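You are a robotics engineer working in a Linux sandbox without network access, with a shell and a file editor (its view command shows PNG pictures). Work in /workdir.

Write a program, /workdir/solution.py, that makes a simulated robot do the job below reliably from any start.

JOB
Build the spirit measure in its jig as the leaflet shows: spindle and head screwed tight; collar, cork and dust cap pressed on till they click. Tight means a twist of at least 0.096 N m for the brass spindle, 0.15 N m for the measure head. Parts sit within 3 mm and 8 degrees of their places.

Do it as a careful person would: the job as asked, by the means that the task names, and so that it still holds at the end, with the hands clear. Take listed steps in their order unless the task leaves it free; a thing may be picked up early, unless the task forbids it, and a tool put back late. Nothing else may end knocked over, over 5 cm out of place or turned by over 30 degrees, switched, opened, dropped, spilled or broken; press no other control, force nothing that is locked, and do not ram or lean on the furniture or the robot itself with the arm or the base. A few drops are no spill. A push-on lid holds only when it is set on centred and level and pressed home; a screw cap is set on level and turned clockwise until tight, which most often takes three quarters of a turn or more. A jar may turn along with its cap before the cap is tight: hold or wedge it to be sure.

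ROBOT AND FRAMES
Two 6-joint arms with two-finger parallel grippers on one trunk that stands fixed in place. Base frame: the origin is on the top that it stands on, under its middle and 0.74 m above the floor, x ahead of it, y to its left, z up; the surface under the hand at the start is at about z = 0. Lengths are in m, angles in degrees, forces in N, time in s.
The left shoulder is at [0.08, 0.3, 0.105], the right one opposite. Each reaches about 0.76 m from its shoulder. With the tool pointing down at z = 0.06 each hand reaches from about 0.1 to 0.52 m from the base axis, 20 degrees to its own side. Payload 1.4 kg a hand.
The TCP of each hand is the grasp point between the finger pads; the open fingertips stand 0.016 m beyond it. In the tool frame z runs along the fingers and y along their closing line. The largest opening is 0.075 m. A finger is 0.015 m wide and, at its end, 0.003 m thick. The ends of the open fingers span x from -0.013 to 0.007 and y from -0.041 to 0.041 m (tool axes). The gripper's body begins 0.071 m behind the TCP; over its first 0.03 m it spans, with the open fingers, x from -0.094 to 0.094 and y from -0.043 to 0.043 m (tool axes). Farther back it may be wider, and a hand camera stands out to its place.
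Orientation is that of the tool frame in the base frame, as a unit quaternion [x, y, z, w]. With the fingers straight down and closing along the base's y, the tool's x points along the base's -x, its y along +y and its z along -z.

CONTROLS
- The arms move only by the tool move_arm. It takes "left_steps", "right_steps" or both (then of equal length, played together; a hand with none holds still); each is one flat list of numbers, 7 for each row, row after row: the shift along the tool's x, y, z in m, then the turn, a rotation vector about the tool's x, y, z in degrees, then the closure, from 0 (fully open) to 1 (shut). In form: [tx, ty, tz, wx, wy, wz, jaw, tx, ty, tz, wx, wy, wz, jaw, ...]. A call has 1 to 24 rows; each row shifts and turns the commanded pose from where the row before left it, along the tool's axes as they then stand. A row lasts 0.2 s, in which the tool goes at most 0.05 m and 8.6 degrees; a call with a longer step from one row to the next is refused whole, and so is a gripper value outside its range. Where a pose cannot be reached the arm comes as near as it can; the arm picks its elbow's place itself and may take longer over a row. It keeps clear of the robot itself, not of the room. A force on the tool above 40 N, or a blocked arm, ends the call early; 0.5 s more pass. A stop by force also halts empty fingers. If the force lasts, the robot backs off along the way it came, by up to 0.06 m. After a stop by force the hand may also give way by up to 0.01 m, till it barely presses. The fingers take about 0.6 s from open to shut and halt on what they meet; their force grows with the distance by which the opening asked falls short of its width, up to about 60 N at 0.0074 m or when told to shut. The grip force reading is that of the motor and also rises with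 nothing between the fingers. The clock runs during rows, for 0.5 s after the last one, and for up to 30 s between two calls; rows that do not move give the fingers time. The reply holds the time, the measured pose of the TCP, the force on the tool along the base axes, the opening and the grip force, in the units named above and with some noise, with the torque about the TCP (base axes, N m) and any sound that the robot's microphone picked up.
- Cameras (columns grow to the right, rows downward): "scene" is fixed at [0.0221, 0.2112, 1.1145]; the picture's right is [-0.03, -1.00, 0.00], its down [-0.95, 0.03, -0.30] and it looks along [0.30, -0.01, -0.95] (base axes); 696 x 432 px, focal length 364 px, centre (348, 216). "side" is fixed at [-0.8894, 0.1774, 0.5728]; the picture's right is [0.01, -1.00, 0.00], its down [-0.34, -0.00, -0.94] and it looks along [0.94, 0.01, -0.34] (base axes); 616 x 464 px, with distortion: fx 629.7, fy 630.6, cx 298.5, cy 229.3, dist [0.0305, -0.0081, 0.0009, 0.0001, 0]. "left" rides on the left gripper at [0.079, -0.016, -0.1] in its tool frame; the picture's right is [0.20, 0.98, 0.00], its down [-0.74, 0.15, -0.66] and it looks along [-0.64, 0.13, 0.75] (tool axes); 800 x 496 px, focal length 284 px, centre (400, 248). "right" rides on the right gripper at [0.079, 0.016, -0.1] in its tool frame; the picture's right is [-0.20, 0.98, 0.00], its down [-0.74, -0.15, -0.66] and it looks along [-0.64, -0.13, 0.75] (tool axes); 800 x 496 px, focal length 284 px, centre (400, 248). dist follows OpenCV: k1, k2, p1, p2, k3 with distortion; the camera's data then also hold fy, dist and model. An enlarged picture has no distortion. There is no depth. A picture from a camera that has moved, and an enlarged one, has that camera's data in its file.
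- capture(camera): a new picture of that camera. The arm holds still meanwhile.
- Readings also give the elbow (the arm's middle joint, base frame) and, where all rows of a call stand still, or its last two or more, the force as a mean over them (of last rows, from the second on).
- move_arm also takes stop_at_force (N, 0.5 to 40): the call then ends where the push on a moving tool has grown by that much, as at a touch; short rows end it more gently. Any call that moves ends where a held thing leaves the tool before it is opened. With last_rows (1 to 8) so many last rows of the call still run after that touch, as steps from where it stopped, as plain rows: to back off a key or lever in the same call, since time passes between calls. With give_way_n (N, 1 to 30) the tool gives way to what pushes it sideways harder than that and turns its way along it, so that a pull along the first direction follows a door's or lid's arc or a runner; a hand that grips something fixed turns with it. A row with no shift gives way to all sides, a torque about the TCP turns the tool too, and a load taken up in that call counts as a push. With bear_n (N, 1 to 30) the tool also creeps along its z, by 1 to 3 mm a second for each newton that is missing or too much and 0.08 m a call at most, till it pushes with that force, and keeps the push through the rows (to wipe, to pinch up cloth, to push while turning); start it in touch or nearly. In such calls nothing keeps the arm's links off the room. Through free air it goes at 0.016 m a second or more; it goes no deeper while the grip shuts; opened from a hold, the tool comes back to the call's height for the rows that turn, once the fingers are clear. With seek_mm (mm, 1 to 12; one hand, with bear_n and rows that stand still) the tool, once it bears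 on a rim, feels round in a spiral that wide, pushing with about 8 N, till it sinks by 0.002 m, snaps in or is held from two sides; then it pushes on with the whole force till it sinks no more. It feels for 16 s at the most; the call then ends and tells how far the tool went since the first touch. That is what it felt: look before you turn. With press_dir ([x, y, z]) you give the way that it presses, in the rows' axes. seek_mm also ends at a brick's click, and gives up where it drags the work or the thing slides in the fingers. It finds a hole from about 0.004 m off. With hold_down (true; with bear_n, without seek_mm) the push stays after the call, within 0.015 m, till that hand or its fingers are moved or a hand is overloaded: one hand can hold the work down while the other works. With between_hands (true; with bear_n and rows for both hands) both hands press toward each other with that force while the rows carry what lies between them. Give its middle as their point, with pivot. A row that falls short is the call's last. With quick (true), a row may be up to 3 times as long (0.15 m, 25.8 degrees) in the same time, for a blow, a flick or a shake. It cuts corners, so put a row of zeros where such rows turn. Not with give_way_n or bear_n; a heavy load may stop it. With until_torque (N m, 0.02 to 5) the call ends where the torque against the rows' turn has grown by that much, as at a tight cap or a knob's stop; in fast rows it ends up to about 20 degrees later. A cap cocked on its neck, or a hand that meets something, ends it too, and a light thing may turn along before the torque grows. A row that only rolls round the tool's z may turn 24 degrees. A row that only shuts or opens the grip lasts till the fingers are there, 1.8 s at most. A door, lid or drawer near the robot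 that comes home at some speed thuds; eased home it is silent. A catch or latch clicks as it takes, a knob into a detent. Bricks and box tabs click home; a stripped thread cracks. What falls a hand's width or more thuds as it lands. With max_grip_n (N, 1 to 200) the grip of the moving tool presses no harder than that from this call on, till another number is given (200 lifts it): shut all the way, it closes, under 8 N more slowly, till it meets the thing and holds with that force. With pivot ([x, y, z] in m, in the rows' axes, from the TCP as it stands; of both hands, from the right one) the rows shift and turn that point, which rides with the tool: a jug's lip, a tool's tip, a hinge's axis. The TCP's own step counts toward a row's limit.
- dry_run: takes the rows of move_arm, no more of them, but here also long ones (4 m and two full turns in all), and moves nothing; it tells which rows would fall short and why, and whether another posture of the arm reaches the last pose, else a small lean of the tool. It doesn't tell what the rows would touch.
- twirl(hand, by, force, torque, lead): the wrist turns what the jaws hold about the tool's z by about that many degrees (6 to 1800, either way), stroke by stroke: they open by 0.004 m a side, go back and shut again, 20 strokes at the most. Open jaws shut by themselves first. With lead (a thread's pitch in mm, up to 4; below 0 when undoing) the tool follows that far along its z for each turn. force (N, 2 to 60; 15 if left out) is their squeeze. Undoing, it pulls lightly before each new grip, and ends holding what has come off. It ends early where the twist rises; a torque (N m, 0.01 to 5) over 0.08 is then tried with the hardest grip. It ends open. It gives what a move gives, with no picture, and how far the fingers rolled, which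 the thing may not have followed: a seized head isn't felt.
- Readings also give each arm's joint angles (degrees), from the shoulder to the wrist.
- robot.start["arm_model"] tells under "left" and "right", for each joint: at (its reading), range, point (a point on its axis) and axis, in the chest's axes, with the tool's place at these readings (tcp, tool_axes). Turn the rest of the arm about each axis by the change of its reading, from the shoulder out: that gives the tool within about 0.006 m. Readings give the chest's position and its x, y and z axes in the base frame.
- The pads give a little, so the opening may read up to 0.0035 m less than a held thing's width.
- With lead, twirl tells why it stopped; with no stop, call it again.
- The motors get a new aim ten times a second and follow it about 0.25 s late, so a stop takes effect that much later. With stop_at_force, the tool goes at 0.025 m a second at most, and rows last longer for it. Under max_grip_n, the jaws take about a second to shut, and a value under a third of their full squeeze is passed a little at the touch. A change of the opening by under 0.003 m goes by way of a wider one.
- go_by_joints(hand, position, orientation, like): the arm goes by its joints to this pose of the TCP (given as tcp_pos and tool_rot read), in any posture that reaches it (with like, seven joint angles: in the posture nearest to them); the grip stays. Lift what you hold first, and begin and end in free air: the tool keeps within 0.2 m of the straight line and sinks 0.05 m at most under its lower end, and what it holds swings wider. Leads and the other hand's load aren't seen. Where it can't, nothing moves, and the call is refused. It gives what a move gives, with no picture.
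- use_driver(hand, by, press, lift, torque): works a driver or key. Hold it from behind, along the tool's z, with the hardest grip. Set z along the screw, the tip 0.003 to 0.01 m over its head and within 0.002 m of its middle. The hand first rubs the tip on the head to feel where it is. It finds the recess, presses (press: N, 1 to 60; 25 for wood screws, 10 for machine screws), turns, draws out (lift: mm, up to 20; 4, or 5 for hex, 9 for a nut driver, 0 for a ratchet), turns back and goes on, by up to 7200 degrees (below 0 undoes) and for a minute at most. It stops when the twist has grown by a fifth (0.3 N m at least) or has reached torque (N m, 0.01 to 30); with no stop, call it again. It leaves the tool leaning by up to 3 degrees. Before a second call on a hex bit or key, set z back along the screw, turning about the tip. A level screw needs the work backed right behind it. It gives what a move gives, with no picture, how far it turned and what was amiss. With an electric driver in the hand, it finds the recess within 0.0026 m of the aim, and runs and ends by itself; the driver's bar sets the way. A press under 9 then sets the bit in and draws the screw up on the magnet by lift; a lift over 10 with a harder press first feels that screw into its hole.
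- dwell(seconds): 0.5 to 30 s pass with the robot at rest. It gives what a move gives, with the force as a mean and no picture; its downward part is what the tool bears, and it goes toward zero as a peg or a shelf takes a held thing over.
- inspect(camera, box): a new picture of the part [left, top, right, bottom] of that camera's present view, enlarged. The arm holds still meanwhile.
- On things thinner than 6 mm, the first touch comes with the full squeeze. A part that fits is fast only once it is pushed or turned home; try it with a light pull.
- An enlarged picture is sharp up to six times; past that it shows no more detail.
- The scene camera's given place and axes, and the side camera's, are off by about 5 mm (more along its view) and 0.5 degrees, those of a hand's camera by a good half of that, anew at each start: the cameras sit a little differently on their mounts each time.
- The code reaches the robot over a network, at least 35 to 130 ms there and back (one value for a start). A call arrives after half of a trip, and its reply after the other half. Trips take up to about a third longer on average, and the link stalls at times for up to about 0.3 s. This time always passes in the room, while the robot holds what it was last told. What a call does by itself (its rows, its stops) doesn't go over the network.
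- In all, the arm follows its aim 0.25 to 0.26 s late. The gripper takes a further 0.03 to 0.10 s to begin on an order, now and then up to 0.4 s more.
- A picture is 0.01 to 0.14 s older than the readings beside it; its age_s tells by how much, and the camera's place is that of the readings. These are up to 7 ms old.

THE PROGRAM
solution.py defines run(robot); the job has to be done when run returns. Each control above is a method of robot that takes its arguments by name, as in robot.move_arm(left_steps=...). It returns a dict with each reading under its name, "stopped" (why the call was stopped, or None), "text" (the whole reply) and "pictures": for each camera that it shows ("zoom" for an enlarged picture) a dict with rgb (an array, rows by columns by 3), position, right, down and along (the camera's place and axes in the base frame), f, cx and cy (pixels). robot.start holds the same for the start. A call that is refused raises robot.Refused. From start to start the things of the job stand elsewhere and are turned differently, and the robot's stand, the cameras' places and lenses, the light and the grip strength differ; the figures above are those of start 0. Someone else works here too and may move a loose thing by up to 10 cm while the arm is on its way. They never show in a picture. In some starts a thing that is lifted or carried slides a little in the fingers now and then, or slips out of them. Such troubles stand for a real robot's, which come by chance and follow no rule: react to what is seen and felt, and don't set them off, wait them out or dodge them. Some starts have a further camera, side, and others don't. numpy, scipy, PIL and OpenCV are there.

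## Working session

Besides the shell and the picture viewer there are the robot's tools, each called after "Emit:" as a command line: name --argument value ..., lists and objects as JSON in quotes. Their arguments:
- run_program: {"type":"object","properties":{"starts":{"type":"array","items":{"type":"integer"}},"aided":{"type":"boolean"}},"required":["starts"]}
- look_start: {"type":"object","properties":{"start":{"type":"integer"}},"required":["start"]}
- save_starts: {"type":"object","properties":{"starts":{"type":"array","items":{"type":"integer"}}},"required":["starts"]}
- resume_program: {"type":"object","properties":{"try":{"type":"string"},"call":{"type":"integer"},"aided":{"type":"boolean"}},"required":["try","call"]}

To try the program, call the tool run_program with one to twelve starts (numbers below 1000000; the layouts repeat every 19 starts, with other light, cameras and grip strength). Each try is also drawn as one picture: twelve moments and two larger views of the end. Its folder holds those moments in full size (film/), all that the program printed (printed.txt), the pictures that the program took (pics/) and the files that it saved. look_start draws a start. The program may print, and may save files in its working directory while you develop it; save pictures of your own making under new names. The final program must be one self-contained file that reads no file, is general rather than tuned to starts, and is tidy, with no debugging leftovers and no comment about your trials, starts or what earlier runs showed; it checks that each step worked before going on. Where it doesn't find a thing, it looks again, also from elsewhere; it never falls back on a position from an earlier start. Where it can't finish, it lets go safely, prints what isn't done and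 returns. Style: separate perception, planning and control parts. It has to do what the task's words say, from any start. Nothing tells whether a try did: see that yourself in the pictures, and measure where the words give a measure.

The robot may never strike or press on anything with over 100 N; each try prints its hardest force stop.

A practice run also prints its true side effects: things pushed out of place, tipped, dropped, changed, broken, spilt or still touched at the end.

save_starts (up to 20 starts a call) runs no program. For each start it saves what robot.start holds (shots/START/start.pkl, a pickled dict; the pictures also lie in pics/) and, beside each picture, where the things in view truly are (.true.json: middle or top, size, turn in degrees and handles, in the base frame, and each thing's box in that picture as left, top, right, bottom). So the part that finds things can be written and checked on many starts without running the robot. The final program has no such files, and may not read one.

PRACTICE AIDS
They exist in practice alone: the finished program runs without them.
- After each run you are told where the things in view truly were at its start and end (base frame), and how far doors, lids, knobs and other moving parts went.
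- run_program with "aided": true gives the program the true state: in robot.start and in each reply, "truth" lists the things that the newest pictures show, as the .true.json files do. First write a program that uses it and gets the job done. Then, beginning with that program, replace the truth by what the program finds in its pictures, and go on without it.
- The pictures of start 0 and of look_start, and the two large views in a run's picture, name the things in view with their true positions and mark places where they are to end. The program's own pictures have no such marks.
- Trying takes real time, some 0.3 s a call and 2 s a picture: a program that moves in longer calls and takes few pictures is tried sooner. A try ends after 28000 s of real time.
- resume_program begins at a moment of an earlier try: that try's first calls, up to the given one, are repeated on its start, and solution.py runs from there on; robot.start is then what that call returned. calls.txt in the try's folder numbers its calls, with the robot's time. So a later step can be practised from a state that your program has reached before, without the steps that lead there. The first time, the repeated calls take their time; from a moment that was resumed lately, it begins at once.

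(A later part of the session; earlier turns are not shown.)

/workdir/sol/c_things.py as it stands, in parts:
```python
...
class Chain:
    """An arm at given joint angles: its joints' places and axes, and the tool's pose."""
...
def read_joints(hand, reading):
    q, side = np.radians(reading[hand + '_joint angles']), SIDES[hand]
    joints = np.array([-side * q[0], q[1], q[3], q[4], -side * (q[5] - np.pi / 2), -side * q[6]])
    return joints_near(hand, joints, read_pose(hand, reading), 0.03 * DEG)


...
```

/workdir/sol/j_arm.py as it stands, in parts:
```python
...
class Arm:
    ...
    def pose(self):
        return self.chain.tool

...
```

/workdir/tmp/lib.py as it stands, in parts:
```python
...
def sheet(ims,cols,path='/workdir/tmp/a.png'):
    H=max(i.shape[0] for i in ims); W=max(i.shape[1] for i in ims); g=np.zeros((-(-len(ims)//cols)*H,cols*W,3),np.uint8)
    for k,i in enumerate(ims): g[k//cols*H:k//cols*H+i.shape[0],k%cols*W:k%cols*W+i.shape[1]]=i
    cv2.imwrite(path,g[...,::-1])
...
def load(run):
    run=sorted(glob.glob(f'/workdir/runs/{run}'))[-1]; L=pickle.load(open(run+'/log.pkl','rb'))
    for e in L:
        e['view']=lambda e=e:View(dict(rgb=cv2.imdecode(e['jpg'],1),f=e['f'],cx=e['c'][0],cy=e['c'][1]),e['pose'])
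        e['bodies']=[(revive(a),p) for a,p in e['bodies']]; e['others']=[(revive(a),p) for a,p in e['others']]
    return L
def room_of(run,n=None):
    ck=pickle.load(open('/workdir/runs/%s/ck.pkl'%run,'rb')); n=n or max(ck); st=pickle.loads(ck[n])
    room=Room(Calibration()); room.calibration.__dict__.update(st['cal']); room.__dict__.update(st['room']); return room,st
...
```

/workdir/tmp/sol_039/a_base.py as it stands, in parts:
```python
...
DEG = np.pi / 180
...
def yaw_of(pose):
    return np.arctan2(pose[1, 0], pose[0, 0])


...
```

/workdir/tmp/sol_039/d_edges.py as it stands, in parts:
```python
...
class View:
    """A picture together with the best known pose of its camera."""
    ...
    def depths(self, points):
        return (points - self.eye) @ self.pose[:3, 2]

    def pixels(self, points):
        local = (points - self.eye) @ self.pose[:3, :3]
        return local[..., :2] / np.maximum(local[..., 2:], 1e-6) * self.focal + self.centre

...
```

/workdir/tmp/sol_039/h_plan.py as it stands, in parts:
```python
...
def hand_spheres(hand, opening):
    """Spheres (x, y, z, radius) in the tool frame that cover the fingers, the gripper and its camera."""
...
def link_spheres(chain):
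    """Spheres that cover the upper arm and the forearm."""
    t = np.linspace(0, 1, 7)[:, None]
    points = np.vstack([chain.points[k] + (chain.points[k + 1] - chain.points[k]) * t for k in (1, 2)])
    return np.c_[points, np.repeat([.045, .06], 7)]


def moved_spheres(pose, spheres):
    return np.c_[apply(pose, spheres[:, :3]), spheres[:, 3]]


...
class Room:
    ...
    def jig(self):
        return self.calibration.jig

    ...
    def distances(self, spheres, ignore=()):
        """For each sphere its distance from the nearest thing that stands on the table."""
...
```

```bash
cd /workdir && cat runs/042_start338/notes.txt | cut -c1-200; cat sol/o_fitter.py
```

```text
    1 hover        cmd [50. 50.  2.] q [48.39 50.79  6.9 ] tip [ 761.54 -290.53  174.74]
    2 at 21        cmd [69. 21. 12.] q [69.  19.9 11.8] tip [ 813.49 -290.67  160.51]
    2 unlock [ 0.4  69.   19.9  11.8  -0.8   0.73]
    4 relax        cmd [61.36 31.91  5.69] q [60.42 31.51  4.59] tip [ 805.98 -289.77  200.72]
    7 withdraw     cmd [48.36 43.98  3.66] q [48.89 43.68  3.97] tip [ 776.31 -290.31  242.27]
    8 hover        cmd [50. 50.  2.] q [48.45 49.09  2.91] tip [ 771.77 -291.54  204.9 ]
    9 at 18        cmd [70.5 18.  13.5] q [67.87 22.6  10.62] tip [ 812.54 -291.41  156.97]
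    9 unlock [ 0.37 67.87 22.6  10.62 -0.81  0.66]
   11 relax        cmd [62.12 31.74  6.11] q [61.71 31.21  5.31] tip [ 807.12 -290.71  183.66]
   14 withdraw     cmd [49.21 44.66  3.82] q [50.63 43.52  4.91] tip [ 778.77 -290.84  218.14]
   15 hover        cmd [50. 50.  2.] q [49.9  49.33  3.72] tip [ 772.25 -291.92  182.01]
   16 at 2         cmd [78.5  2.  21.5] q [66.1  26.4   8.91] tip [ 810.62 -291.87  154.33]
   17 relax        cmd [65.58 26.35  8.81] q [67.13 26.09  9.76] tip [ 810.16 -291.26  140.4 ]
   21 withdraw     cmd [52.37 44.26  5.57] q [52.46 45.07  3.7 ] tip [ 782.07 -290.6   187.11]
   22 hover        cmd [50. 50.  2.] q [51.98 48.47  3.18] tip [ 777.21 -291.57  166.13]
   23 at 5         cmd [77.  5. 20.] q [67.19 24.09  9.59] tip [ 812.47 -291.7   157.34]
   23 relax        cmd [66.69 23.97  9.5 ] q [70.28 21.98 12.59] tip [ 810.97 -291.03  123.23]
   27 SHORT [-0.01  0.18 -0.42  2.45  0.03  0.04]
   27 withdraw     cmd [53.9  43.57  6.56] q [54.19 44.11  4.21] tip [ 784.79 -290.74  171.9 ]
   28 hover        cmd [50. 50.  2.] q [53.09 49.16  3.46] tip [ 776.35 -291.78  145.66]
   29 at 2         cmd [78.5  2.  21.5] q [65.4 27.3  8. ] tip [ 810.68 -291.71  159.52]
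   30 relax        cmd [64.9  27.18  7.91] q [67.26 25.78  9.6 ] tip [ 810.88 -290.97  142.06]
   33 withdraw     cmd [52.45 44.06  5.32] q [53.24 43.91  4.58] tip [ 783.17 -290.25  183.88]


class Thread:
    """Tells from the turns and the twists so far how to go on with a screw, and when it is tight."""
    FIRM = 0.45    # N m

    def __init__(self, step):
        self.length, self.wanted = step.turns * 2 * np.pi, step.twist
        self.turned = self.strained = 0.0
        self.idle_torques, self.tight = [], False

    @property
    def bites(self):
        return self.strained > 0

    @property
    def overturned(self):
        return self.turned > self.length + 2 * 2 * np.pi

    def take_up(self, over_seat):
        """Goes on with a screw that is seen so far over its seat."""
        self.turned = min(self.turned, self.length - 2 * np.pi * (over_seat - 1.5 * MM) / PITCH)
        self.turned, self.tight = np.clip(self.turned, 0, self.length), False

    def next_turn(self, most):
        free = min(self.length - self.turned - 80 * DEG, most)
        return 3.5 * DEG if self.bites else max(free, 10 * DEG)

    def record(self, turn, torque):
        """It is tight at a firm twist, or once the pads have slipped round it for a while at more than is wanted."""
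        self.turned += turn
        if self.turned < self.length - 40 * DEG:
            self.idle_torques.append(torque)
            return
        strain = torque - np.clip(np.median(self.idle_torques or [0]), -0.12, 0.03)
        if strain > (1.1 * self.wanted if self.bites else 0.08):
            self.strained += turn
        else:
            self.strained = max(self.strained - 2 * turn, 0.0)
        self.tight = strain > self.FIRM or (self.strained > 45 * DEG and self.turned > self.length + 25 * DEG)


class Fitter:
    """Puts one part into the jig and makes it fast there."""
    SEARCH = np.array([(0, 0), (0, 0), (1.1, 0), (-1.1, 0), (0, .9), (0, -.9), (2, 0), (-2, 0), (0, 0)]) * MM

    def __init__(self, room, inspector, name):
        self.room, self.inspector, self.name, self.step = room, inspector, name, STEPS[name]
        self.entry, self.seat = self.step.entry * MM, self.step.seat * MM
        self.inside = self.entry - self.step.depth * MM
        self.thread, self.sounds, self.entered, self.failures = Thread(self.step), [], False, 0
        self.arm = self.held = self.usual_hold = self.plan = self.yaw = self.jig = self.axis = None

    def begin(self, arm, held):
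        """Plans the work of a hand that holds the part so."""
        self.plan = plan_fitting(self.room, arm.hand, self.name, held)
        if self.plan is None:
            raise Failure(f'the {self.name} cannot be brought to the jig as it is held')
        self.arm, self.held, self.yaw, self.jig = arm, held, self.plan.yaw, self.room.jig
        self.axis = self.jig @ self.room.built.get(self.step.guide, np.eye(4))
        arm.sounds = self.sounds

    @property
    def foot(self):
        return self.held[:3, 3]

    @property
    def height(self):
        """The height of the part's foot in the jig."""
        return apply(inverse(self.jig), apply(self.arm.pose, self.foot))[2]

    @property
    def off_axis(self):
        return np.linalg.norm(apply(inverse(self.axis) @ self.arm.pose, self.foot)[:2])

    def on_axis(self, height, turn=0.0):
        """The tool's pose with the part's foot on the axis at that height in the jig, turned clockwise."""
        base = apply(inverse(self.jig), self.axis[:3, 3])[2]
        return self.axis @ upright(UP * (height - base), self.yaw - turn - yaw_of(self.axis)) @ inverse(self.held)

    def hold(self, held):
        self.held, self.arm.load = held, (SHAPES[self.name], held)

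    def look(self):
        self.jig, self.axis = self.inspector.sight_axis(self.arm, self.name, self.jig)
        self.held = self.arm.load[1]
        if SHAPES[self.name].bar is not None:
            self.yaw += wrap(yaw_of(self.jig) - self.yaw, np.pi)

    def bring(self):
        arm, top = self.arm, stack_top(self.room)
        arm.travel(self.on_axis(top + 14 * MM))
        self.look()
        if top > self.entry + 2 * MM:
            if self.height > top + 9 * MM:
                arm.slide(self.on_axis(top + 6 * MM), 5 * MM)
            for _ in range(3):
                if self.off_axis < 1.2 * MM:
                    break
                arm.nudge(arm.correction(self.on_axis(self.height), self.foot))
        arm.slide(self.on_axis(self.entry + 4.5 * MM), 8 * MM)

    def line_up(self, offset):
        """Brings the foot over the entry, onto the arc along which the shoulder will lower it."""
        arm, moves = self.arm, 0
        self.look()
        for attempt in range(10):
            gap = np.clip(self.height - self.entry, 2.3 * MM, 5.5 * MM)
            goal = arm.before_dip(shifted(self.on_axis(self.entry - 0.5 * MM), offset), self.foot, gap + 0.5 * MM)
            miss = apply(goal - arm.pose, self.foot)
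            turn = np.linalg.norm(untwist(goal @ inverse(arm.pose))[3:])
            note('line', miss * 1000, turn / DEG, 'over', (self.height - self.entry) * 1000)
            if np.linalg.norm(miss) < (0.5 + 0.04 * attempt) * MM and turn < 1.8 * DEG:
                return
            if np.linalg.norm(miss) > 5 * MM or turn > 4 * DEG:
                arm.slide(goal, 5 * MM)
                moves += 4
            else:
                arm.nudge(arm.correction(goal, self.foot))
                moves += 1
            if moves >= 4:
                self.look()
                moves = 0

    def sink(self):
        """Lowers the part onto the entry and bears lightly on it; True if it has gone in."""
        arm, inside = self.arm, self.inside
        if self.step.action == 'let in':
            arm.dip(self.foot, self.height - self.entry + 4.5 * MM)
            self.look()
            self.report('seen')
            return self.off_axis < 1.0 * MM
        arm.dip(self.foot, self.height - self.entry + 8 * MM)
        self.report('dip')
        if self.height > inside - 1 * MM:
            arm.wiggle()
            self.report('wiggle')
        if inside < self.height < self.entry - 3 * MM:
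            arm.dip(self.foot, 4 * MM)
            self.report('dip')
        self.look()
        self.report('seen')
        return self.height < inside and self.off_axis < 3 * MM

    def judge_distance(self):
        """A part that stands on the entry shows how its distance from the camera was misjudged."""
        sight = unit(self.foot - self.arm.mount[:3, 3])
        farther = (self.entry - self.height) / (self.arm.pose[2, :3] @ sight)
        most = 6 * SHAPES[self.name].roughness
        note('farther', farther * 1000)
        self.hold(shifted(self.held, sight * np.clip(0.7 * farther, -most, most)))

    def enter(self):
        for ahead, across in self.SEARCH:
            self.line_up(rot_z(heading_and_tilt(self.arm.pose)[0]) @ [ahead, across, 0])
            if self.sink():
                self.thread, self.entered = Thread(self.step), True
                return
            if self.step.action != 'let in':
                self.judge_distance()
            self.arm.dip(self.foot, self.height - self.entry - 4.5 * MM)
        raise Failure(f'the {self.name} does not go in')

    def report(self, word):
        arm = self.arm
        local = apply(inverse(self.axis), apply(arm.pose, self.foot))
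        note(word, 'h', self.height * 1000, 'off', local[:2] * 1000, 'lean', lean_of(inverse(self.axis) @ arm.pose @ self.held) / DEG, 'w', arm.opening * 1000, arm._reading[arm.hand + '_wrist_force'], arm._reading[arm.hand + '_wrist_torque'], (arm.command - arm.joints) / DEG)

    def lower(self, height):
        """Lets the part down along its guide till it rests."""
        arm = self.arm
        if self.height > height + 2 * MM:
            arm.slide(self.on_axis(height - 1 * MM), 4 * MM, free=False)
            self.report('lower')
        for _ in range(3):
            if self.height < height + 0.8 * MM:
                return
            before = self.height
            arm.dip(self.foot, self.height - height + 4 * MM)
            arm.wiggle()
            self.report('lower')
            if before - self.height < 1 * MM:
                return

    @property
    def clicked(self):
        return [sound for sound in self.sounds if sound in ('snap', 'pop')][-1:] == ['snap']

    def press(self):
        self.arm.shut(self.step.squeeze)
        for force in (6, 12, 18, 24, 30):
            self.arm.lean_on(self.foot, -UP * force)
            self.report('press %d' % force)
            if self.clicked and force > 6:
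                break
        self.arm.lean_on(self.foot, -UP * 2)
        self.report('eased')

    def sweep(self, height, start, end, step=8 * DEG):
        """The poses of a turn about the axis, from one angle of the stroke to another."""
        count = max(2, int(np.ceil(abs(end - start) / step)))
        return [self.on_axis(height, turn) for turn in np.linspace(start, end, count + 1)]

    @property
    def stroke_angle(self):
        """How far the hand stands turned from the start of its stroke."""
        turn = heading_and_tilt(self.on_axis(0.0))[0] - heading_and_tilt(self.arm.pose)[0]
        return wrap(turn - self.plan.stroke / 2) + self.plan.stroke / 2

    @property
    def straightest(self):
        """The angle of the stroke at which the wrist is turned least."""
        return np.clip(stance_of(self.arm.hand, self.on_axis(self.seat))[3], 0, self.plan.stroke)

    def open_and_turn_back(self, height, angle):
        arm = self.arm
        arm.open_to(usual_width(self.name) + 14 * MM)
        self.held = self.usual_hold
        arm.follow(self.sweep(height, self.stroke_angle, angle)[1:])
        arm.relax()

    def move_onto(self, goal, tolerance):
        for _ in range(3):
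            if np.linalg.norm(apply(goal - self.arm.pose, self.foot)) > tolerance:
                self.arm.nudge(self.arm.correction(goal, self.foot))

    def take_hold(self, height):
        """Shuts the fingers, which stand round the part, on it; gives its height as it is then seen."""
        arm, yaw = self.arm, self.yaw - yaw_of(self.jig)
        self.jig, fit = self.inspector.measure_seat(arm, self.name, self.jig, [height], yaw)
        if fit.support > 0.25:
            self.axis, height = self.jig @ upright(fit.position), fit.position[2]
        goal = self.on_axis(height, self.stroke_angle)
        self.move_onto(goal, 2 * MM)
        arm.shut(self.step.squeeze or Handler.GRIP)
        if not -4.5 * MM < arm.opening - usual_width(self.name) < 2 * MM:
            raise Failure(f'the fingers missed the {self.name} in the jig')
        self.hold(centred(SHAPES[self.name], inverse(arm.pose) @ goal @ self.held))
        self.report('shut')
        return height

    def stroke(self, height):
        """Turns briskly while the seat is far, then in short steps; True once the twist shows that it is tight."""
        arm, push, thread = self.arm, -UP * 2.5, self.thread
        angle = self.stroke_angle
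        while angle < self.plan.stroke - 3 * DEG + thread.bites * 15 * DEG:
            more = thread.next_turn(self.plan.stroke - angle)
            poses = self.sweep(height, angle, angle + more, (8 if more > 15 * DEG else 4) * DEG)
            torque = arm.turn(poses, self.foot, push)
            thread.record(more, torque)
            note('turn %.0f twist %.2f strained %.0f' % (thread.turned / DEG, torque, thread.strained / DEG))
            angle += more
            if thread.tight:
                return True
        return False

    def screw(self):
        self.usual_hold = inverse(grasp_pose(np.eye(4), *heading_and_tilt(inverse(self.held)), self.step.grip * MM))
        height = self.height
        self.arm.shut(self.step.squeeze)
        while not self.stroke(height) and not self.thread.overturned:
            self.open_and_turn_back(height, 0.0)
            height = self.take_hold(height)
            TRUE(self.name)
        self.arm.relax()
        self.report('relaxed')
        self.open_and_turn_back(height, self.straightest)

    def over_stack(self, height):
        """The height of the part's foot, were it held with the fingertips just over all that is in the jig."""
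        top = max(stack_top(self.room), height + SHAPES[self.name].height)
        return top + 6 * MM - apply(inverse(self.held), UP * FINGERTIP)[2]

    def let_go(self):
        rise = self.over_stack(max(self.seat, min(self.height, self.entry))) - self.height
        self.arm.open_to(wide_opening(usual_width(self.name)))
        self.arm.withdraw(UP * rise)

    @property
    def fastened(self):
        return {'screw': self.thread.tight or self.thread.overturned, 'press': self.clicked}.get(self.step.action, True)

    def examine(self):
        """Looks for the part in the jig and notes it as built if it is fast in its place, else as loose."""
        room, name, yaw = self.room, self.name, self.yaw - yaw_of(self.jig)
        top = max(self.entry, stack_top(room))
        for heights in ([self.seat], np.arange(self.seat, top + 6 * MM, 6 * MM)):
            self.jig, fit = self.inspector.measure_seat(self.arm, name, self.jig, heights, yaw)
            if fit.support > 0.42:
                break
        if self.entered:
            room.loose.pop(name, None)
            self.entered = fit.support > 0.25
        else:
            self.entered = fit.support > 0.5 and self.inspector.shows_colour(self.arm, name, self.jig, fit.pose)
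        seated = self.entered and abs(fit.position[2] - self.seat) < 2.7 * MM and stands(fit.pose)
        if seated and self.fastened:
            room.loose.pop(name, None)
            room.built[name] = upright([*np.clip(fit.position[:2], -0.7 * MM, 0.7 * MM), self.seat], yaw_of(fit.pose))
            return
        if not seated and fit.support < 0.6:
            self.check_askew(np.arange(self.entry - 3 * MM, top + 10 * MM, 14 * MM))
        if not self.entered:
            raise Failure(f'the {name} is not in the jig')
        room.make_sure(name, room.jig @ fit.pose)

    def check_askew(self, heights):
        """Fails if the part lies askew on the stack, with its foot at about one of the heights."""
        middles = apply(self.jig, np.outer(heights + SHAPES[self.name].height / 2, UP))
        pose = self.inspector.identify(self.arm, self.name, middles, 14 * MM)
        if pose is None:
            return
        pose = inverse(self.jig) @ pose
        if not stands(pose) or np.linalg.norm(pose[:2, 3]) > 3 * MM:
            self.entered = False
            self.room.make_sure(self.name, self.room.jig @ pose)
            raise Failure(f'the {self.name} lies askew on the stack')

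    def finish(self):
        if self.step.action == 'set':
            self.lower(self.seat)
        if self.step.action == 'press':
            self.lower(self.seat + 1 * MM)
            self.press()
        if self.step.action == 'screw':
            self.screw()
        self.let_go()
        self.examine()

    def fit(self, arm):
        """Puts in the part that the hand holds."""
        self.begin(arm, arm.load[1])
        self.bring()
        self.enter()
        self.finish()

    def hover(self, turn):
        """Takes the open hand over the stack; gives the pose that it aims at."""
        above = self.on_axis(self.over_stack(self.entry), turn)
        self.arm.travel(tilted_into_reach(self.room, self.arm.hand, above))
        return above

    @property
    def on_rim(self):
        """Whether the part is a ring that has caught on the rim of the bore into which it should drop."""
        if self.step.action != 'let in' or self.name not in self.room.loose:
            return False
        x, y, z = apply(inverse(self.room.jig), self.room.loose[self.name][:3, 3])
        return np.hypot(x, y) < 12 * MM and self.seat < z < self.entry + 6 * MM

    def push_in(self):
        """Closes the fingers on the ring's high side till it drops in."""
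        arm, ring = self.arm, self.room.loose[self.name]
        x, y, _ = (ring - self.room.jig)[:3, 3] - ring[:3, 2] * SHAPES[self.name].radius
        turn = heading_and_tilt(self.on_axis(0.0))[0] - np.arctan2(y, x) - np.pi / 2
        turn = self.straightest + wrap(turn - self.straightest, np.pi)
        goal = self.on_axis(self.entry + 1 * MM, turn)
        arm.set_opening(FULL_OPENING)
        arm.glide(self.hover(turn), goal)
        self.move_onto(goal, 0.8 * MM)
        arm.open_to(usual_width(self.name) - 5 * MM)
        self.entered = True

    def look_for(self, arm, held):
        """Looks whether a lost part has fallen onto the stack."""
        self.begin(arm, held)
        arm.set_opening(FULL_OPENING)
        self.hover(self.straightest)
        self.examine()

    def refit(self, arm, held):
        """Looks for the part in the jig and, if it is there but not in its place, takes it again and goes on."""
        room, name = self.room, self.name
        self.begin(arm, held)
        arm.set_opening(wide_opening(usual_width(name)))
        if self.on_rim:
            self.push_in()
            self.let_go()
        above = self.hover(self.straightest)
        self.examine()
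        if name in room.built or self.step.action == 'let in':
            return
        height = room.loose[name][2, 3]
        arm.glide(above, self.on_axis(height, self.straightest))
        height = self.take_hold(height)
        del room.loose[name]
        self.thread.take_up(height - self.seat)
        if height > self.entry - 1 * MM and not self.thread.turned:
            self.entered = False
            arm.dip(self.foot, min(height - self.entry - 4.5 * MM, 0))
            self.enter()
        self.finish()
```

```bash
cd /workdir && head -12 runs/039_start229/notes.txt | cut -c1-260; grep -l "leant" runs/*/notes.txt runs/*/printed.txt 2>/dev/null; python - <<'E'
import pickle, numpy as np
np.set_printoptions(precision=1, suppress=True, linewidth=200)
D=pickle.load(open('runs/039_start229/data.pkl','rb'))
for d in D:
    if d[0]=='call' and d[1]<40:
        print(round(d[1],1), d[2], 'cmd', np.degrees(d[3]), 'q', np.degrees(d[4]), d[5], round(d[7]*1000,1))
E
head -22 runs/039_start229/calls.txt; ls runs/039_start229/pics | head -30; ls runs/039_start229/film
```

```text
[0]    12 seen: bar 0.61/-21, spring 0.46/-22, housing 0.38/-20, spindle 0.41/-26!!, red 0.58/-20, tube 0.71/-22, green 0.55/-19, head 0.52/-23, collar 0.64/-23, cork 0.66/-21, cap 0.57/-22 
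   21   call 17 move_arm stopped in row 8 (left hand): the arm was blocked; the commanded pose is now the ['the left forearm leant on something, up to 19 N']
[1]    33 mount left 0.87 [-5.91 -1.01  0.64 -0.65 -4.51 -6.58]
[2]    34 mount left 0.71 [-5.91 -1.01  0.41  0.35 -5.01 -5.69]
[3]    36 mount left 0.83 [-5.92 -1.03  0.48  0.32 -5.96 -6.02]
[4]    36 jig left 0.64 [-31.6   31.12  13.99  -0.29   2.8   -0.9 ]
[5]    41 jig left 0.62 [ 0.02  1.3  -0.6   0.11 -0.17  0.23]
[6]    44 jig left 0.65 [ 2.4   0.62 -3.91  0.05 -0.79  0.23]
[7]    48 jig left 0.64 [ 0.13 -0.46 -0.45 -0.07 -0.08  0.04]
[8]    53 jig left 0.63 [-0.96  0.87 -2.84 -0.09  0.01  0.01]
[9]    59 jig left 0.69 [ 0.42  0.64 -0.35  0.26  0.05 -0.21]
[10]    64 jig left 0.56 [ 0.24  1.28 -4.16  0.   -0.15 -0.08]
runs/039_start229/notes.txt
runs/039_start338/notes.txt
5.9 left cmd [ 75.1  -6.4 108.8  76.8   0.1   0.1] q [ 74.9  -6.3 109.6  76.3  -0.2  -0.3] [1.0, -1.5, 2.7] 75.2
6.7 left cmd [ 75.1  -6.4 108.8  76.8   0.1   0.1] q [ 74.9  -6.3 109.5  76.6  -0.1  -0.3] [1.0, -0.9, -2.1] 75.2
11.7 right cmd [-75.1  -6.4 108.8  77.    0.1  -0.1] q [-75.2  -6.4 109.2  77.1   0.3  -0.1] [-0.7, 2.1, -1.1] 75.1
20.9 left cmd [-57.4  27.4  62.2  59.    0.1   0.1] q [ 47.1  -7.7 107.5  73.1   0.4  -1. ] [1.7, 1.3, 0.2] 75.2
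27.3 left cmd [-66.7  33.4  41.5  78.2 -16.4 -30.7] q [-67.5  10.9  74.5  68.9 -16.1 -31.2] [-4.0, 7.9, -7.6] 75.2
31.0 left cmd [-66.7  33.4  41.5  78.2 -16.4 -30.7] q [-66.8  33.1  41.9  78.  -16.2 -30.7] [-2.2, 3.4, -3.4] 75.2
32.8 left cmd [-66.9  32.8  41.7  78.  -16.2 -30.6] q [-67.   33.1  41.8  78.  -16.2 -30.6] [-1.1, 2.4, -1.4] 75.2
34.4 left cmd [-66.9  33.   41.4  78.1 -16.1 -30.6] q [-66.9  33.   41.9  78.  -16.1 -30.6] [1.1, -3.3, 1.3] 20.7
36.0 left cmd [-66.8  32.9  41.5  78.  -16.  -30.6] q [-66.8  33.   41.9  78.  -16.1 -30.6] [1.0, -0.8, 0.3] 45.5
1 0.1 s capture
2 5.9 s move_arm
3 6.7 s move_arm
4 7.4 s go_by_joints
5 11.7 s move_arm
6 12.5 s go_by_joints
7 12.5 s capture
8 12.6 s inspect
9 12.7 s inspect
10 12.8 s inspect
11 12.8 s inspect
12 12.9 s inspect
13 13.0 s inspect
14 13.1 s inspect
15 13.2 s inspect
16 13.2 s inspect
17 20.9 s move_arm
18 21.7 s go_by_joints
19 27.3 s move_arm
20 31.0 s move_arm
21 31.8 s go_by_joints
22 32.8 s move_arm
000_left.json
000_left.png
000_right.json
000_right.png
000_scene.json
000_scene.png
000_side.json
000_side.png
001_scene.json
001_scene.png
009_scene.json
009_scene.png
010_zoom.json
010_zoom.png
011_zoom.json
011_zoom.png
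012_zoom.json
012_zoom.png
013_zoom.json
013_zoom.png
014_zoom.json
014_zoom.png
015_zoom.json
015_zoom.png
016_zoom.json
016_zoom.png
017_zoom.json
017_zoom.png
018_zoom.json
018_zoom.png
00_0s.png
01_40s.png
02_76s.png
03_135s.png
04_202s.png
05_302s.png
06_426s.png
07_566s.png
08_636s.png
09_747s.png
10_853s.png
11_945s.png
```

```bash
cd /workdir && python - <<'E'
import cv2, numpy as np, pickle
a=cv2.imread('runs/039_start229/pics/009_scene.png'); b=cv2.imread('runs/039_start229/pics/000_side.png'); c=cv2.imread('runs/039_start229/film/01_40s.png'); print(a.shape,b.shape,c.shape)
a=cv2.resize(a,None,fx=1.4,fy=1.4)
H=max(a.shape[0],b.shape[0]); g=np.zeros((H,a.shape[1]+b.shape[1],3),np.uint8); g[:a.shape[0],:a.shape[1]]=a; g[:b.shape[0],a.shape[1]:]=b
cv2.imwrite('tmp/a.png',g)
L=pickle.load(open('tmp/layouts.pkl','rb'))[1]
for k,v in L.items(): print(k,v['centre'],v.get('yaw'),v.get('size'))
E
cat > tmp/t_l.py <<'E'
exec(open('/workdir/tmp/lib.py').read())
ck=pickle.load(open('runs/039_start229/ck.pkl','rb')); room,st=room_of('039_start229',min(ck))
print('leaflet',room.leaflet[:3,3],yaw_of(room.leaflet)/DEG,'jig',room.jig[:3,3],yaw_of(room.jig)/DEG)
q=np.radians([47.1,-7.7,107.5,73.1,.4,-1]); ch=Chain('left',q); print(ch.points, ch.tool[:3,3]); s=link_spheres(ch); print(room.distances(s)*1000)
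E
python tmp/t_l.py
```

```text
(432, 696, 3) (464, 616, 3) (400, 640, 3)
push bar [0.231, -0.237, 0.025] -164.0 [0.092, 0.024, 0.049]
return spring [0.312, -0.096, 0.009] -126.0 [0.019, 0.019, 0.018]
chrome housing [0.018, -0.11, 0.011] 126.0 [0.048, 0.048, 0.021]
red seal [0.174, -0.118, 0.015] -49.0 [0.04, 0.04, 0.005]
sight tube [0.435, -0.152, 0.017] -29.0 [0.04, 0.04, 0.034]
green seal [0.126, -0.062, 0.015] -49.0 [0.04, 0.04, 0.005]
brass spindle [0.259, -0.32, 0.027] -30.0 [0.018, 0.018, 0.053]
measure head [0.525, -0.161, 0.031] -56.0 [0.044, 0.044, 0.062]
copper collar [0.511, -0.337, 0.006] -67.0 [0.038, 0.038, 0.012]
tapered cork [0.26, -0.148, 0.014] 105.0 [0.024, 0.024, 0.028]
dust cap [0.295, -0.288, 0.007] 56.0 [0.016, 0.016, 0.014]
leaflet [0.6, -0.015, 0.133] -43.0 [0.42, 0.193, 0.265]
seal rest [0.15, -0.09, 0.006] -49.0 [0.15, 0.06, 0.012]
leaflet [ 0.6  -0.03  0.  ] -42.50000000000001 jig [ 0.36 -0.2   0.  ] 134.8278518911618
[[0.06 0.3  0.1 ]
 [0.07 0.31 0.1 ]
 [0.05 0.29 0.37]
 [0.22 0.47 0.38]
 [0.23 0.48 0.31]
 [0.23 0.48 0.31]] [0.21 0.46 0.14]
[ 50.    93.6  137.21 180.81 224.41 255.99 258.94 243.94 247.11 205.21 163.3  121.39  79.49  37.58]
```

View /workdir/tmp/a.png

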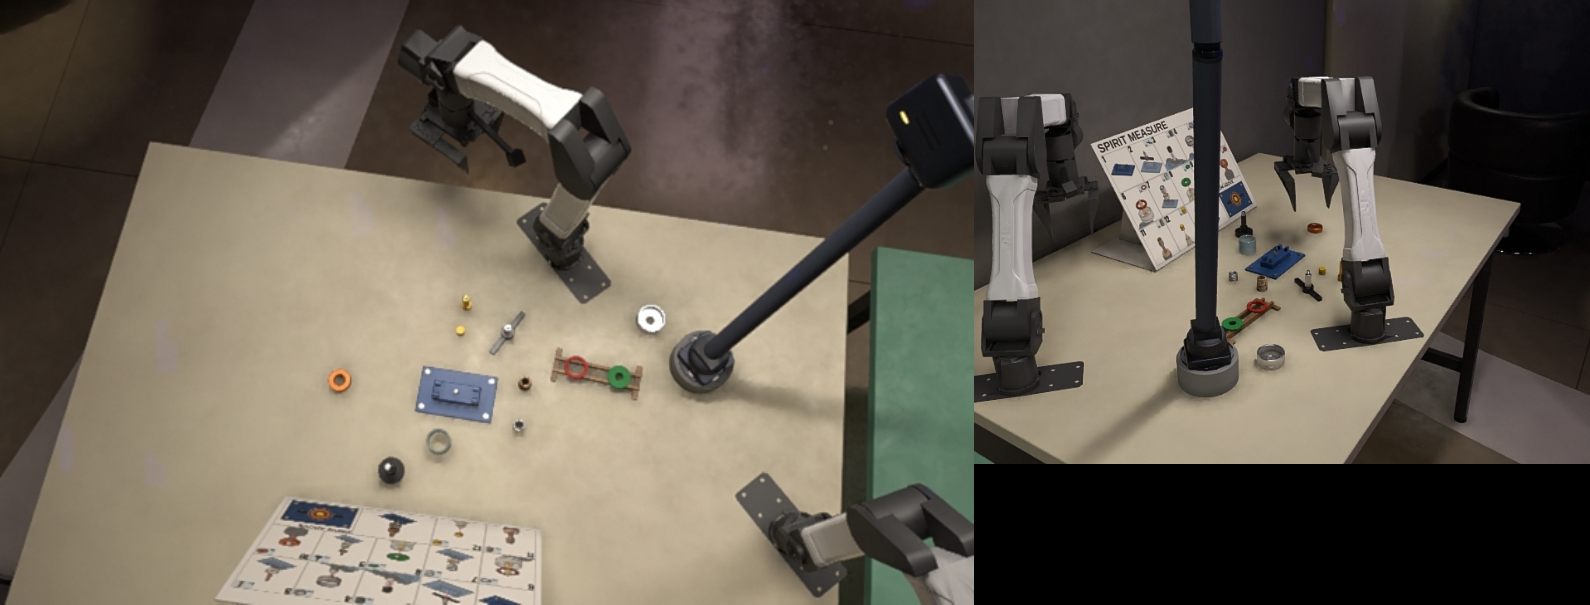

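```bash
cd /workdir && cat > tmp/t_l.py <<'E'
exec(open('/workdir/tmp/lib.py').read())
ck=pickle.load(open('runs/039_start229/ck.pkl','rb')); room,st=room_of('039_start229',min(ck))
print('first jig',room.calibration._first_jig[:3,3],yaw_of(room.calibration._first_jig)/DEG,'jig',room.jig[:3,3])
import json
ims=[]
for cam in ('000_side','000_left','000_scene'):
    j=json.load(open('runs/039_start229/pics/%s.json'%cam)); im=cv2.imread('runs/039_start229/pics/%s.png'%cam)[...,::-1].copy()
    j['rgb']=im
    try: v=View(j)
    except Exception as e: print(e, j.keys()); continue
    back=room.jig[:3,1]*np.sign(room.jig[:3,1]@room.leaflet[:3,1]); along=room.jig[:3,0]
    for d,c in ((.47,(255,0,0)),(.43,(0,255,0)),(.51,(0,0,255))):
        P=room.jig[:3,3]+back*d+np.outer(np.linspace(-.9,.9,120),along)
        for p in P:
            q=v.pixels(p[None])[0]
            if np.isfinite(q).all() and abs(q).max()<2000 and (p-v.pose[:3,3])@v.pose[:3,2]>0.02: cv2.circle(im,(int(q[0]),int(q[1])),1,c,-1)
    ims.append(im)
ims.append(cv2.imread('runs/039_start229/film/01_40s.png')[...,::-1])
sheet(ims,2)
E
python tmp/t_l.py; grep -n "class View" -A25 sol/*.py | head -40
```

```text
first jig [ 0.37 -0.18  0.  ] 135.0 jig [ 0.36 -0.2   0.  ]
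sol/d_edges.py:11:class View:
sol/d_edges.py-12-    """A picture together with the best known pose of its camera."""
sol/d_edges.py-13-
sol/d_edges.py-14-    def __init__(self, picture, pose=None):
sol/d_edges.py-15-        self.rgb = np.asarray(picture['rgb'])
sol/d_edges.py-16-        self.focal = picture['f']
sol/d_edges.py-17-        self.centre = np.array([picture['cx'], picture['cy']], float)
sol/d_edges.py-18-        self.size = np.array(self.rgb.shape[1::-1])
sol/d_edges.py-19-        self.pose = camera_pose(picture) if pose is None else pose
sol/d_edges.py-20-        self._tensors, self._gate = {}, 1.0
sol/d_edges.py-21-
sol/d_edges.py-22-    def showing(self, image):
sol/d_edges.py-23-        """The same view with another picture in it."""
sol/d_edges.py-24-        return View(dict(rgb=image, f=self.focal, cx=self.centre[0], cy=self.centre[1]), self.pose)
sol/d_edges.py-25-
sol/d_edges.py-26-    def around(self, point, radius):
sol/d_edges.py-27-        """The part of the view that shows a ball round the point."""
sol/d_edges.py-28-        middle, half = self.pixels(point), radius * self.focal / max(self.depths(point), radius)
sol/d_edges.py-29-        low = np.clip(middle - half, 0, self.size - 16).astype(int)
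sol/d_edges.py-30-        high = np.maximum(middle + half, low + 16).astype(int)
sol/d_edges.py-31-        cx, cy = self.centre - low
sol/d_edges.py-32-        return View(dict(rgb=self.rgb[low[1]:high[1], low[0]:high[0]], f=self.focal, cx=cx, cy=cy), self.pose)
sol/d_edges.py-33-
sol/d_edges.py-34-    def soft(self, blur):
sol/d_edges.py-35-        """The picture's three colour planes, blurred."""
sol/d_edges.py-36-        return [cv2.GaussianBlur(plane.astype(np.float32), (0, 0), blur) for plane in np.moveaxis(self.rgb, 2, 0)]
```

View /workdir/tmp/a.png

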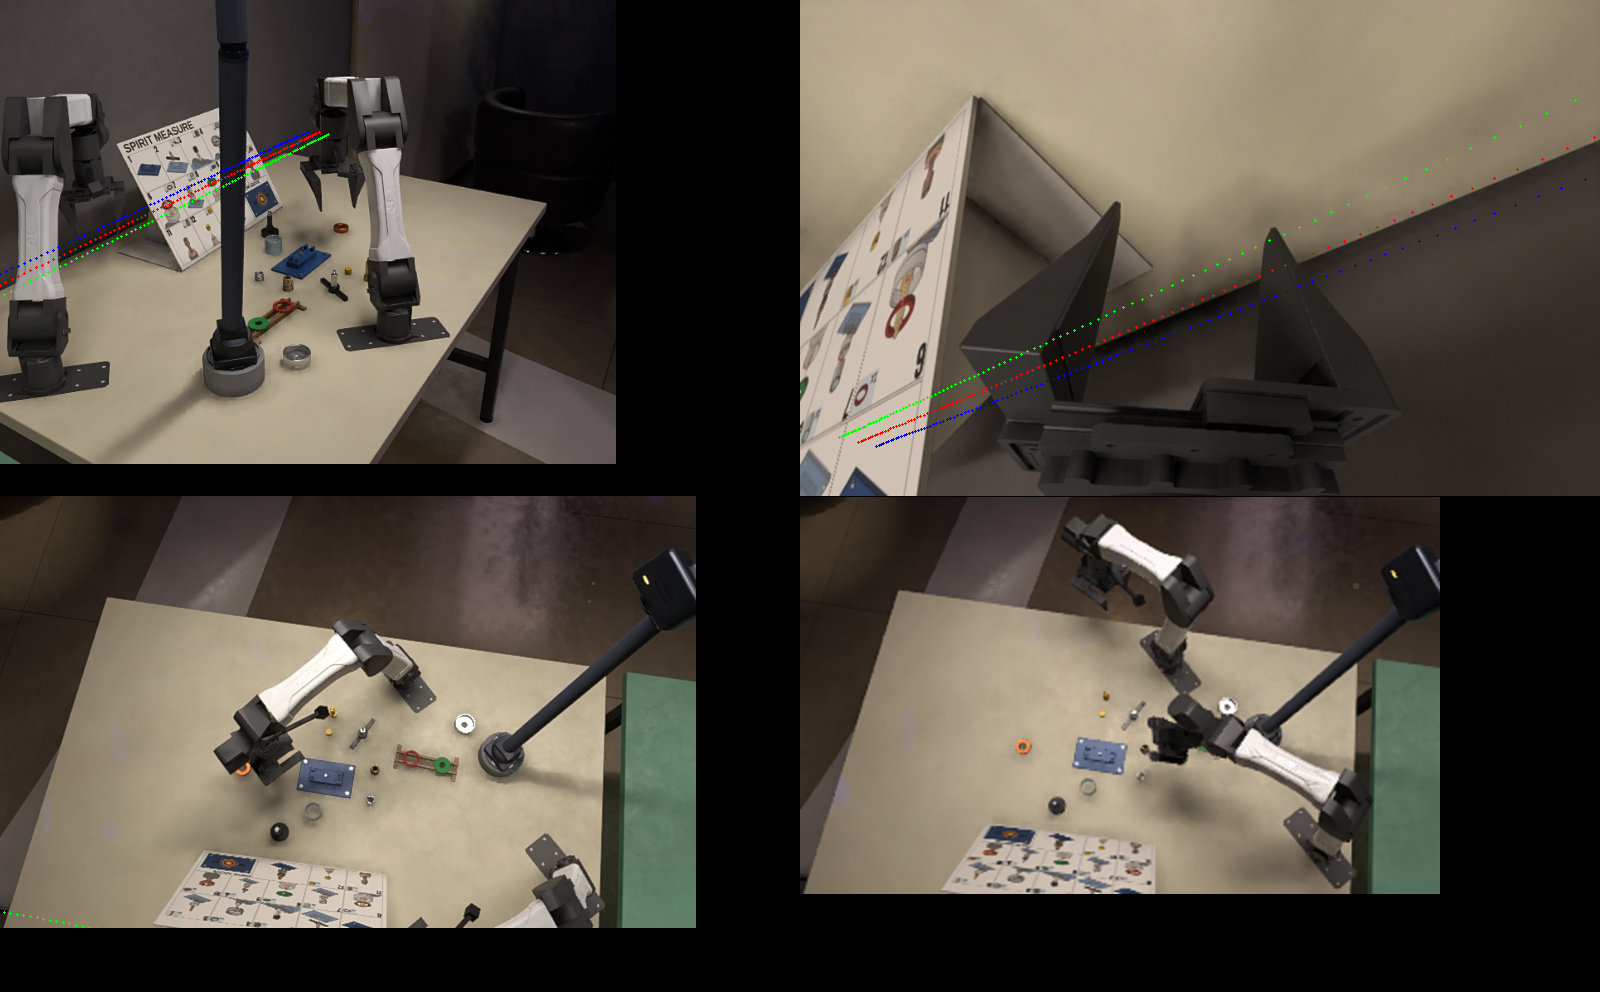

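```bash
cd /workdir && cat > tmp/t_l.py <<'E'
exec(open('/workdir/tmp/lib.py').read())
ims=[]
for n,cam,hand in ((1,'scene','right'),(20,'scene','right'),(0,'scene','right'),(0,'scene','left'),(5,'side','left'),(5,'side','right'),(9,'scene','left'),(3,'scene','left')):
    st=pickle.load(open(f'shots/{n}/start.pkl','rb'))
    if cam not in st['pictures']: continue
    v=View(st['pictures'][cam]); k=4; im=cv2.resize(np.asarray(v.rgb).astype(np.uint8),None,fx=k,fy=k,interpolation=cv2.INTER_CUBIC)
    im=(255*(im/255.)**.6).astype(np.uint8)
    ch=Chain(hand,read_joints(hand,st)); S=np.vstack([moved_spheres(ch.tool,hand_spheres(hand,.075)),link_spheres(ch)]); S=S[S[:,3]>.04]
    for s in S:
        p=v.pixels(s[None,:3])[0]*k; cv2.circle(im,(int(p[0]),int(p[1])),int(s[3]*v.focal/v.depths(s[:3])*k),(0,255,255),1)
    c=(v.pixels(ch.points[4][None])[0]*k).astype(int); im=cv2.copyMakeBorder(im,250,250,250,250,0)
    ims.append(im[max(c[1],0):c[1]+500,max(c[0],0):c[0]+500])
sheet([i for i in ims if i.size],4)
E
python tmp/t_l.py
```

```text
(no output)
```

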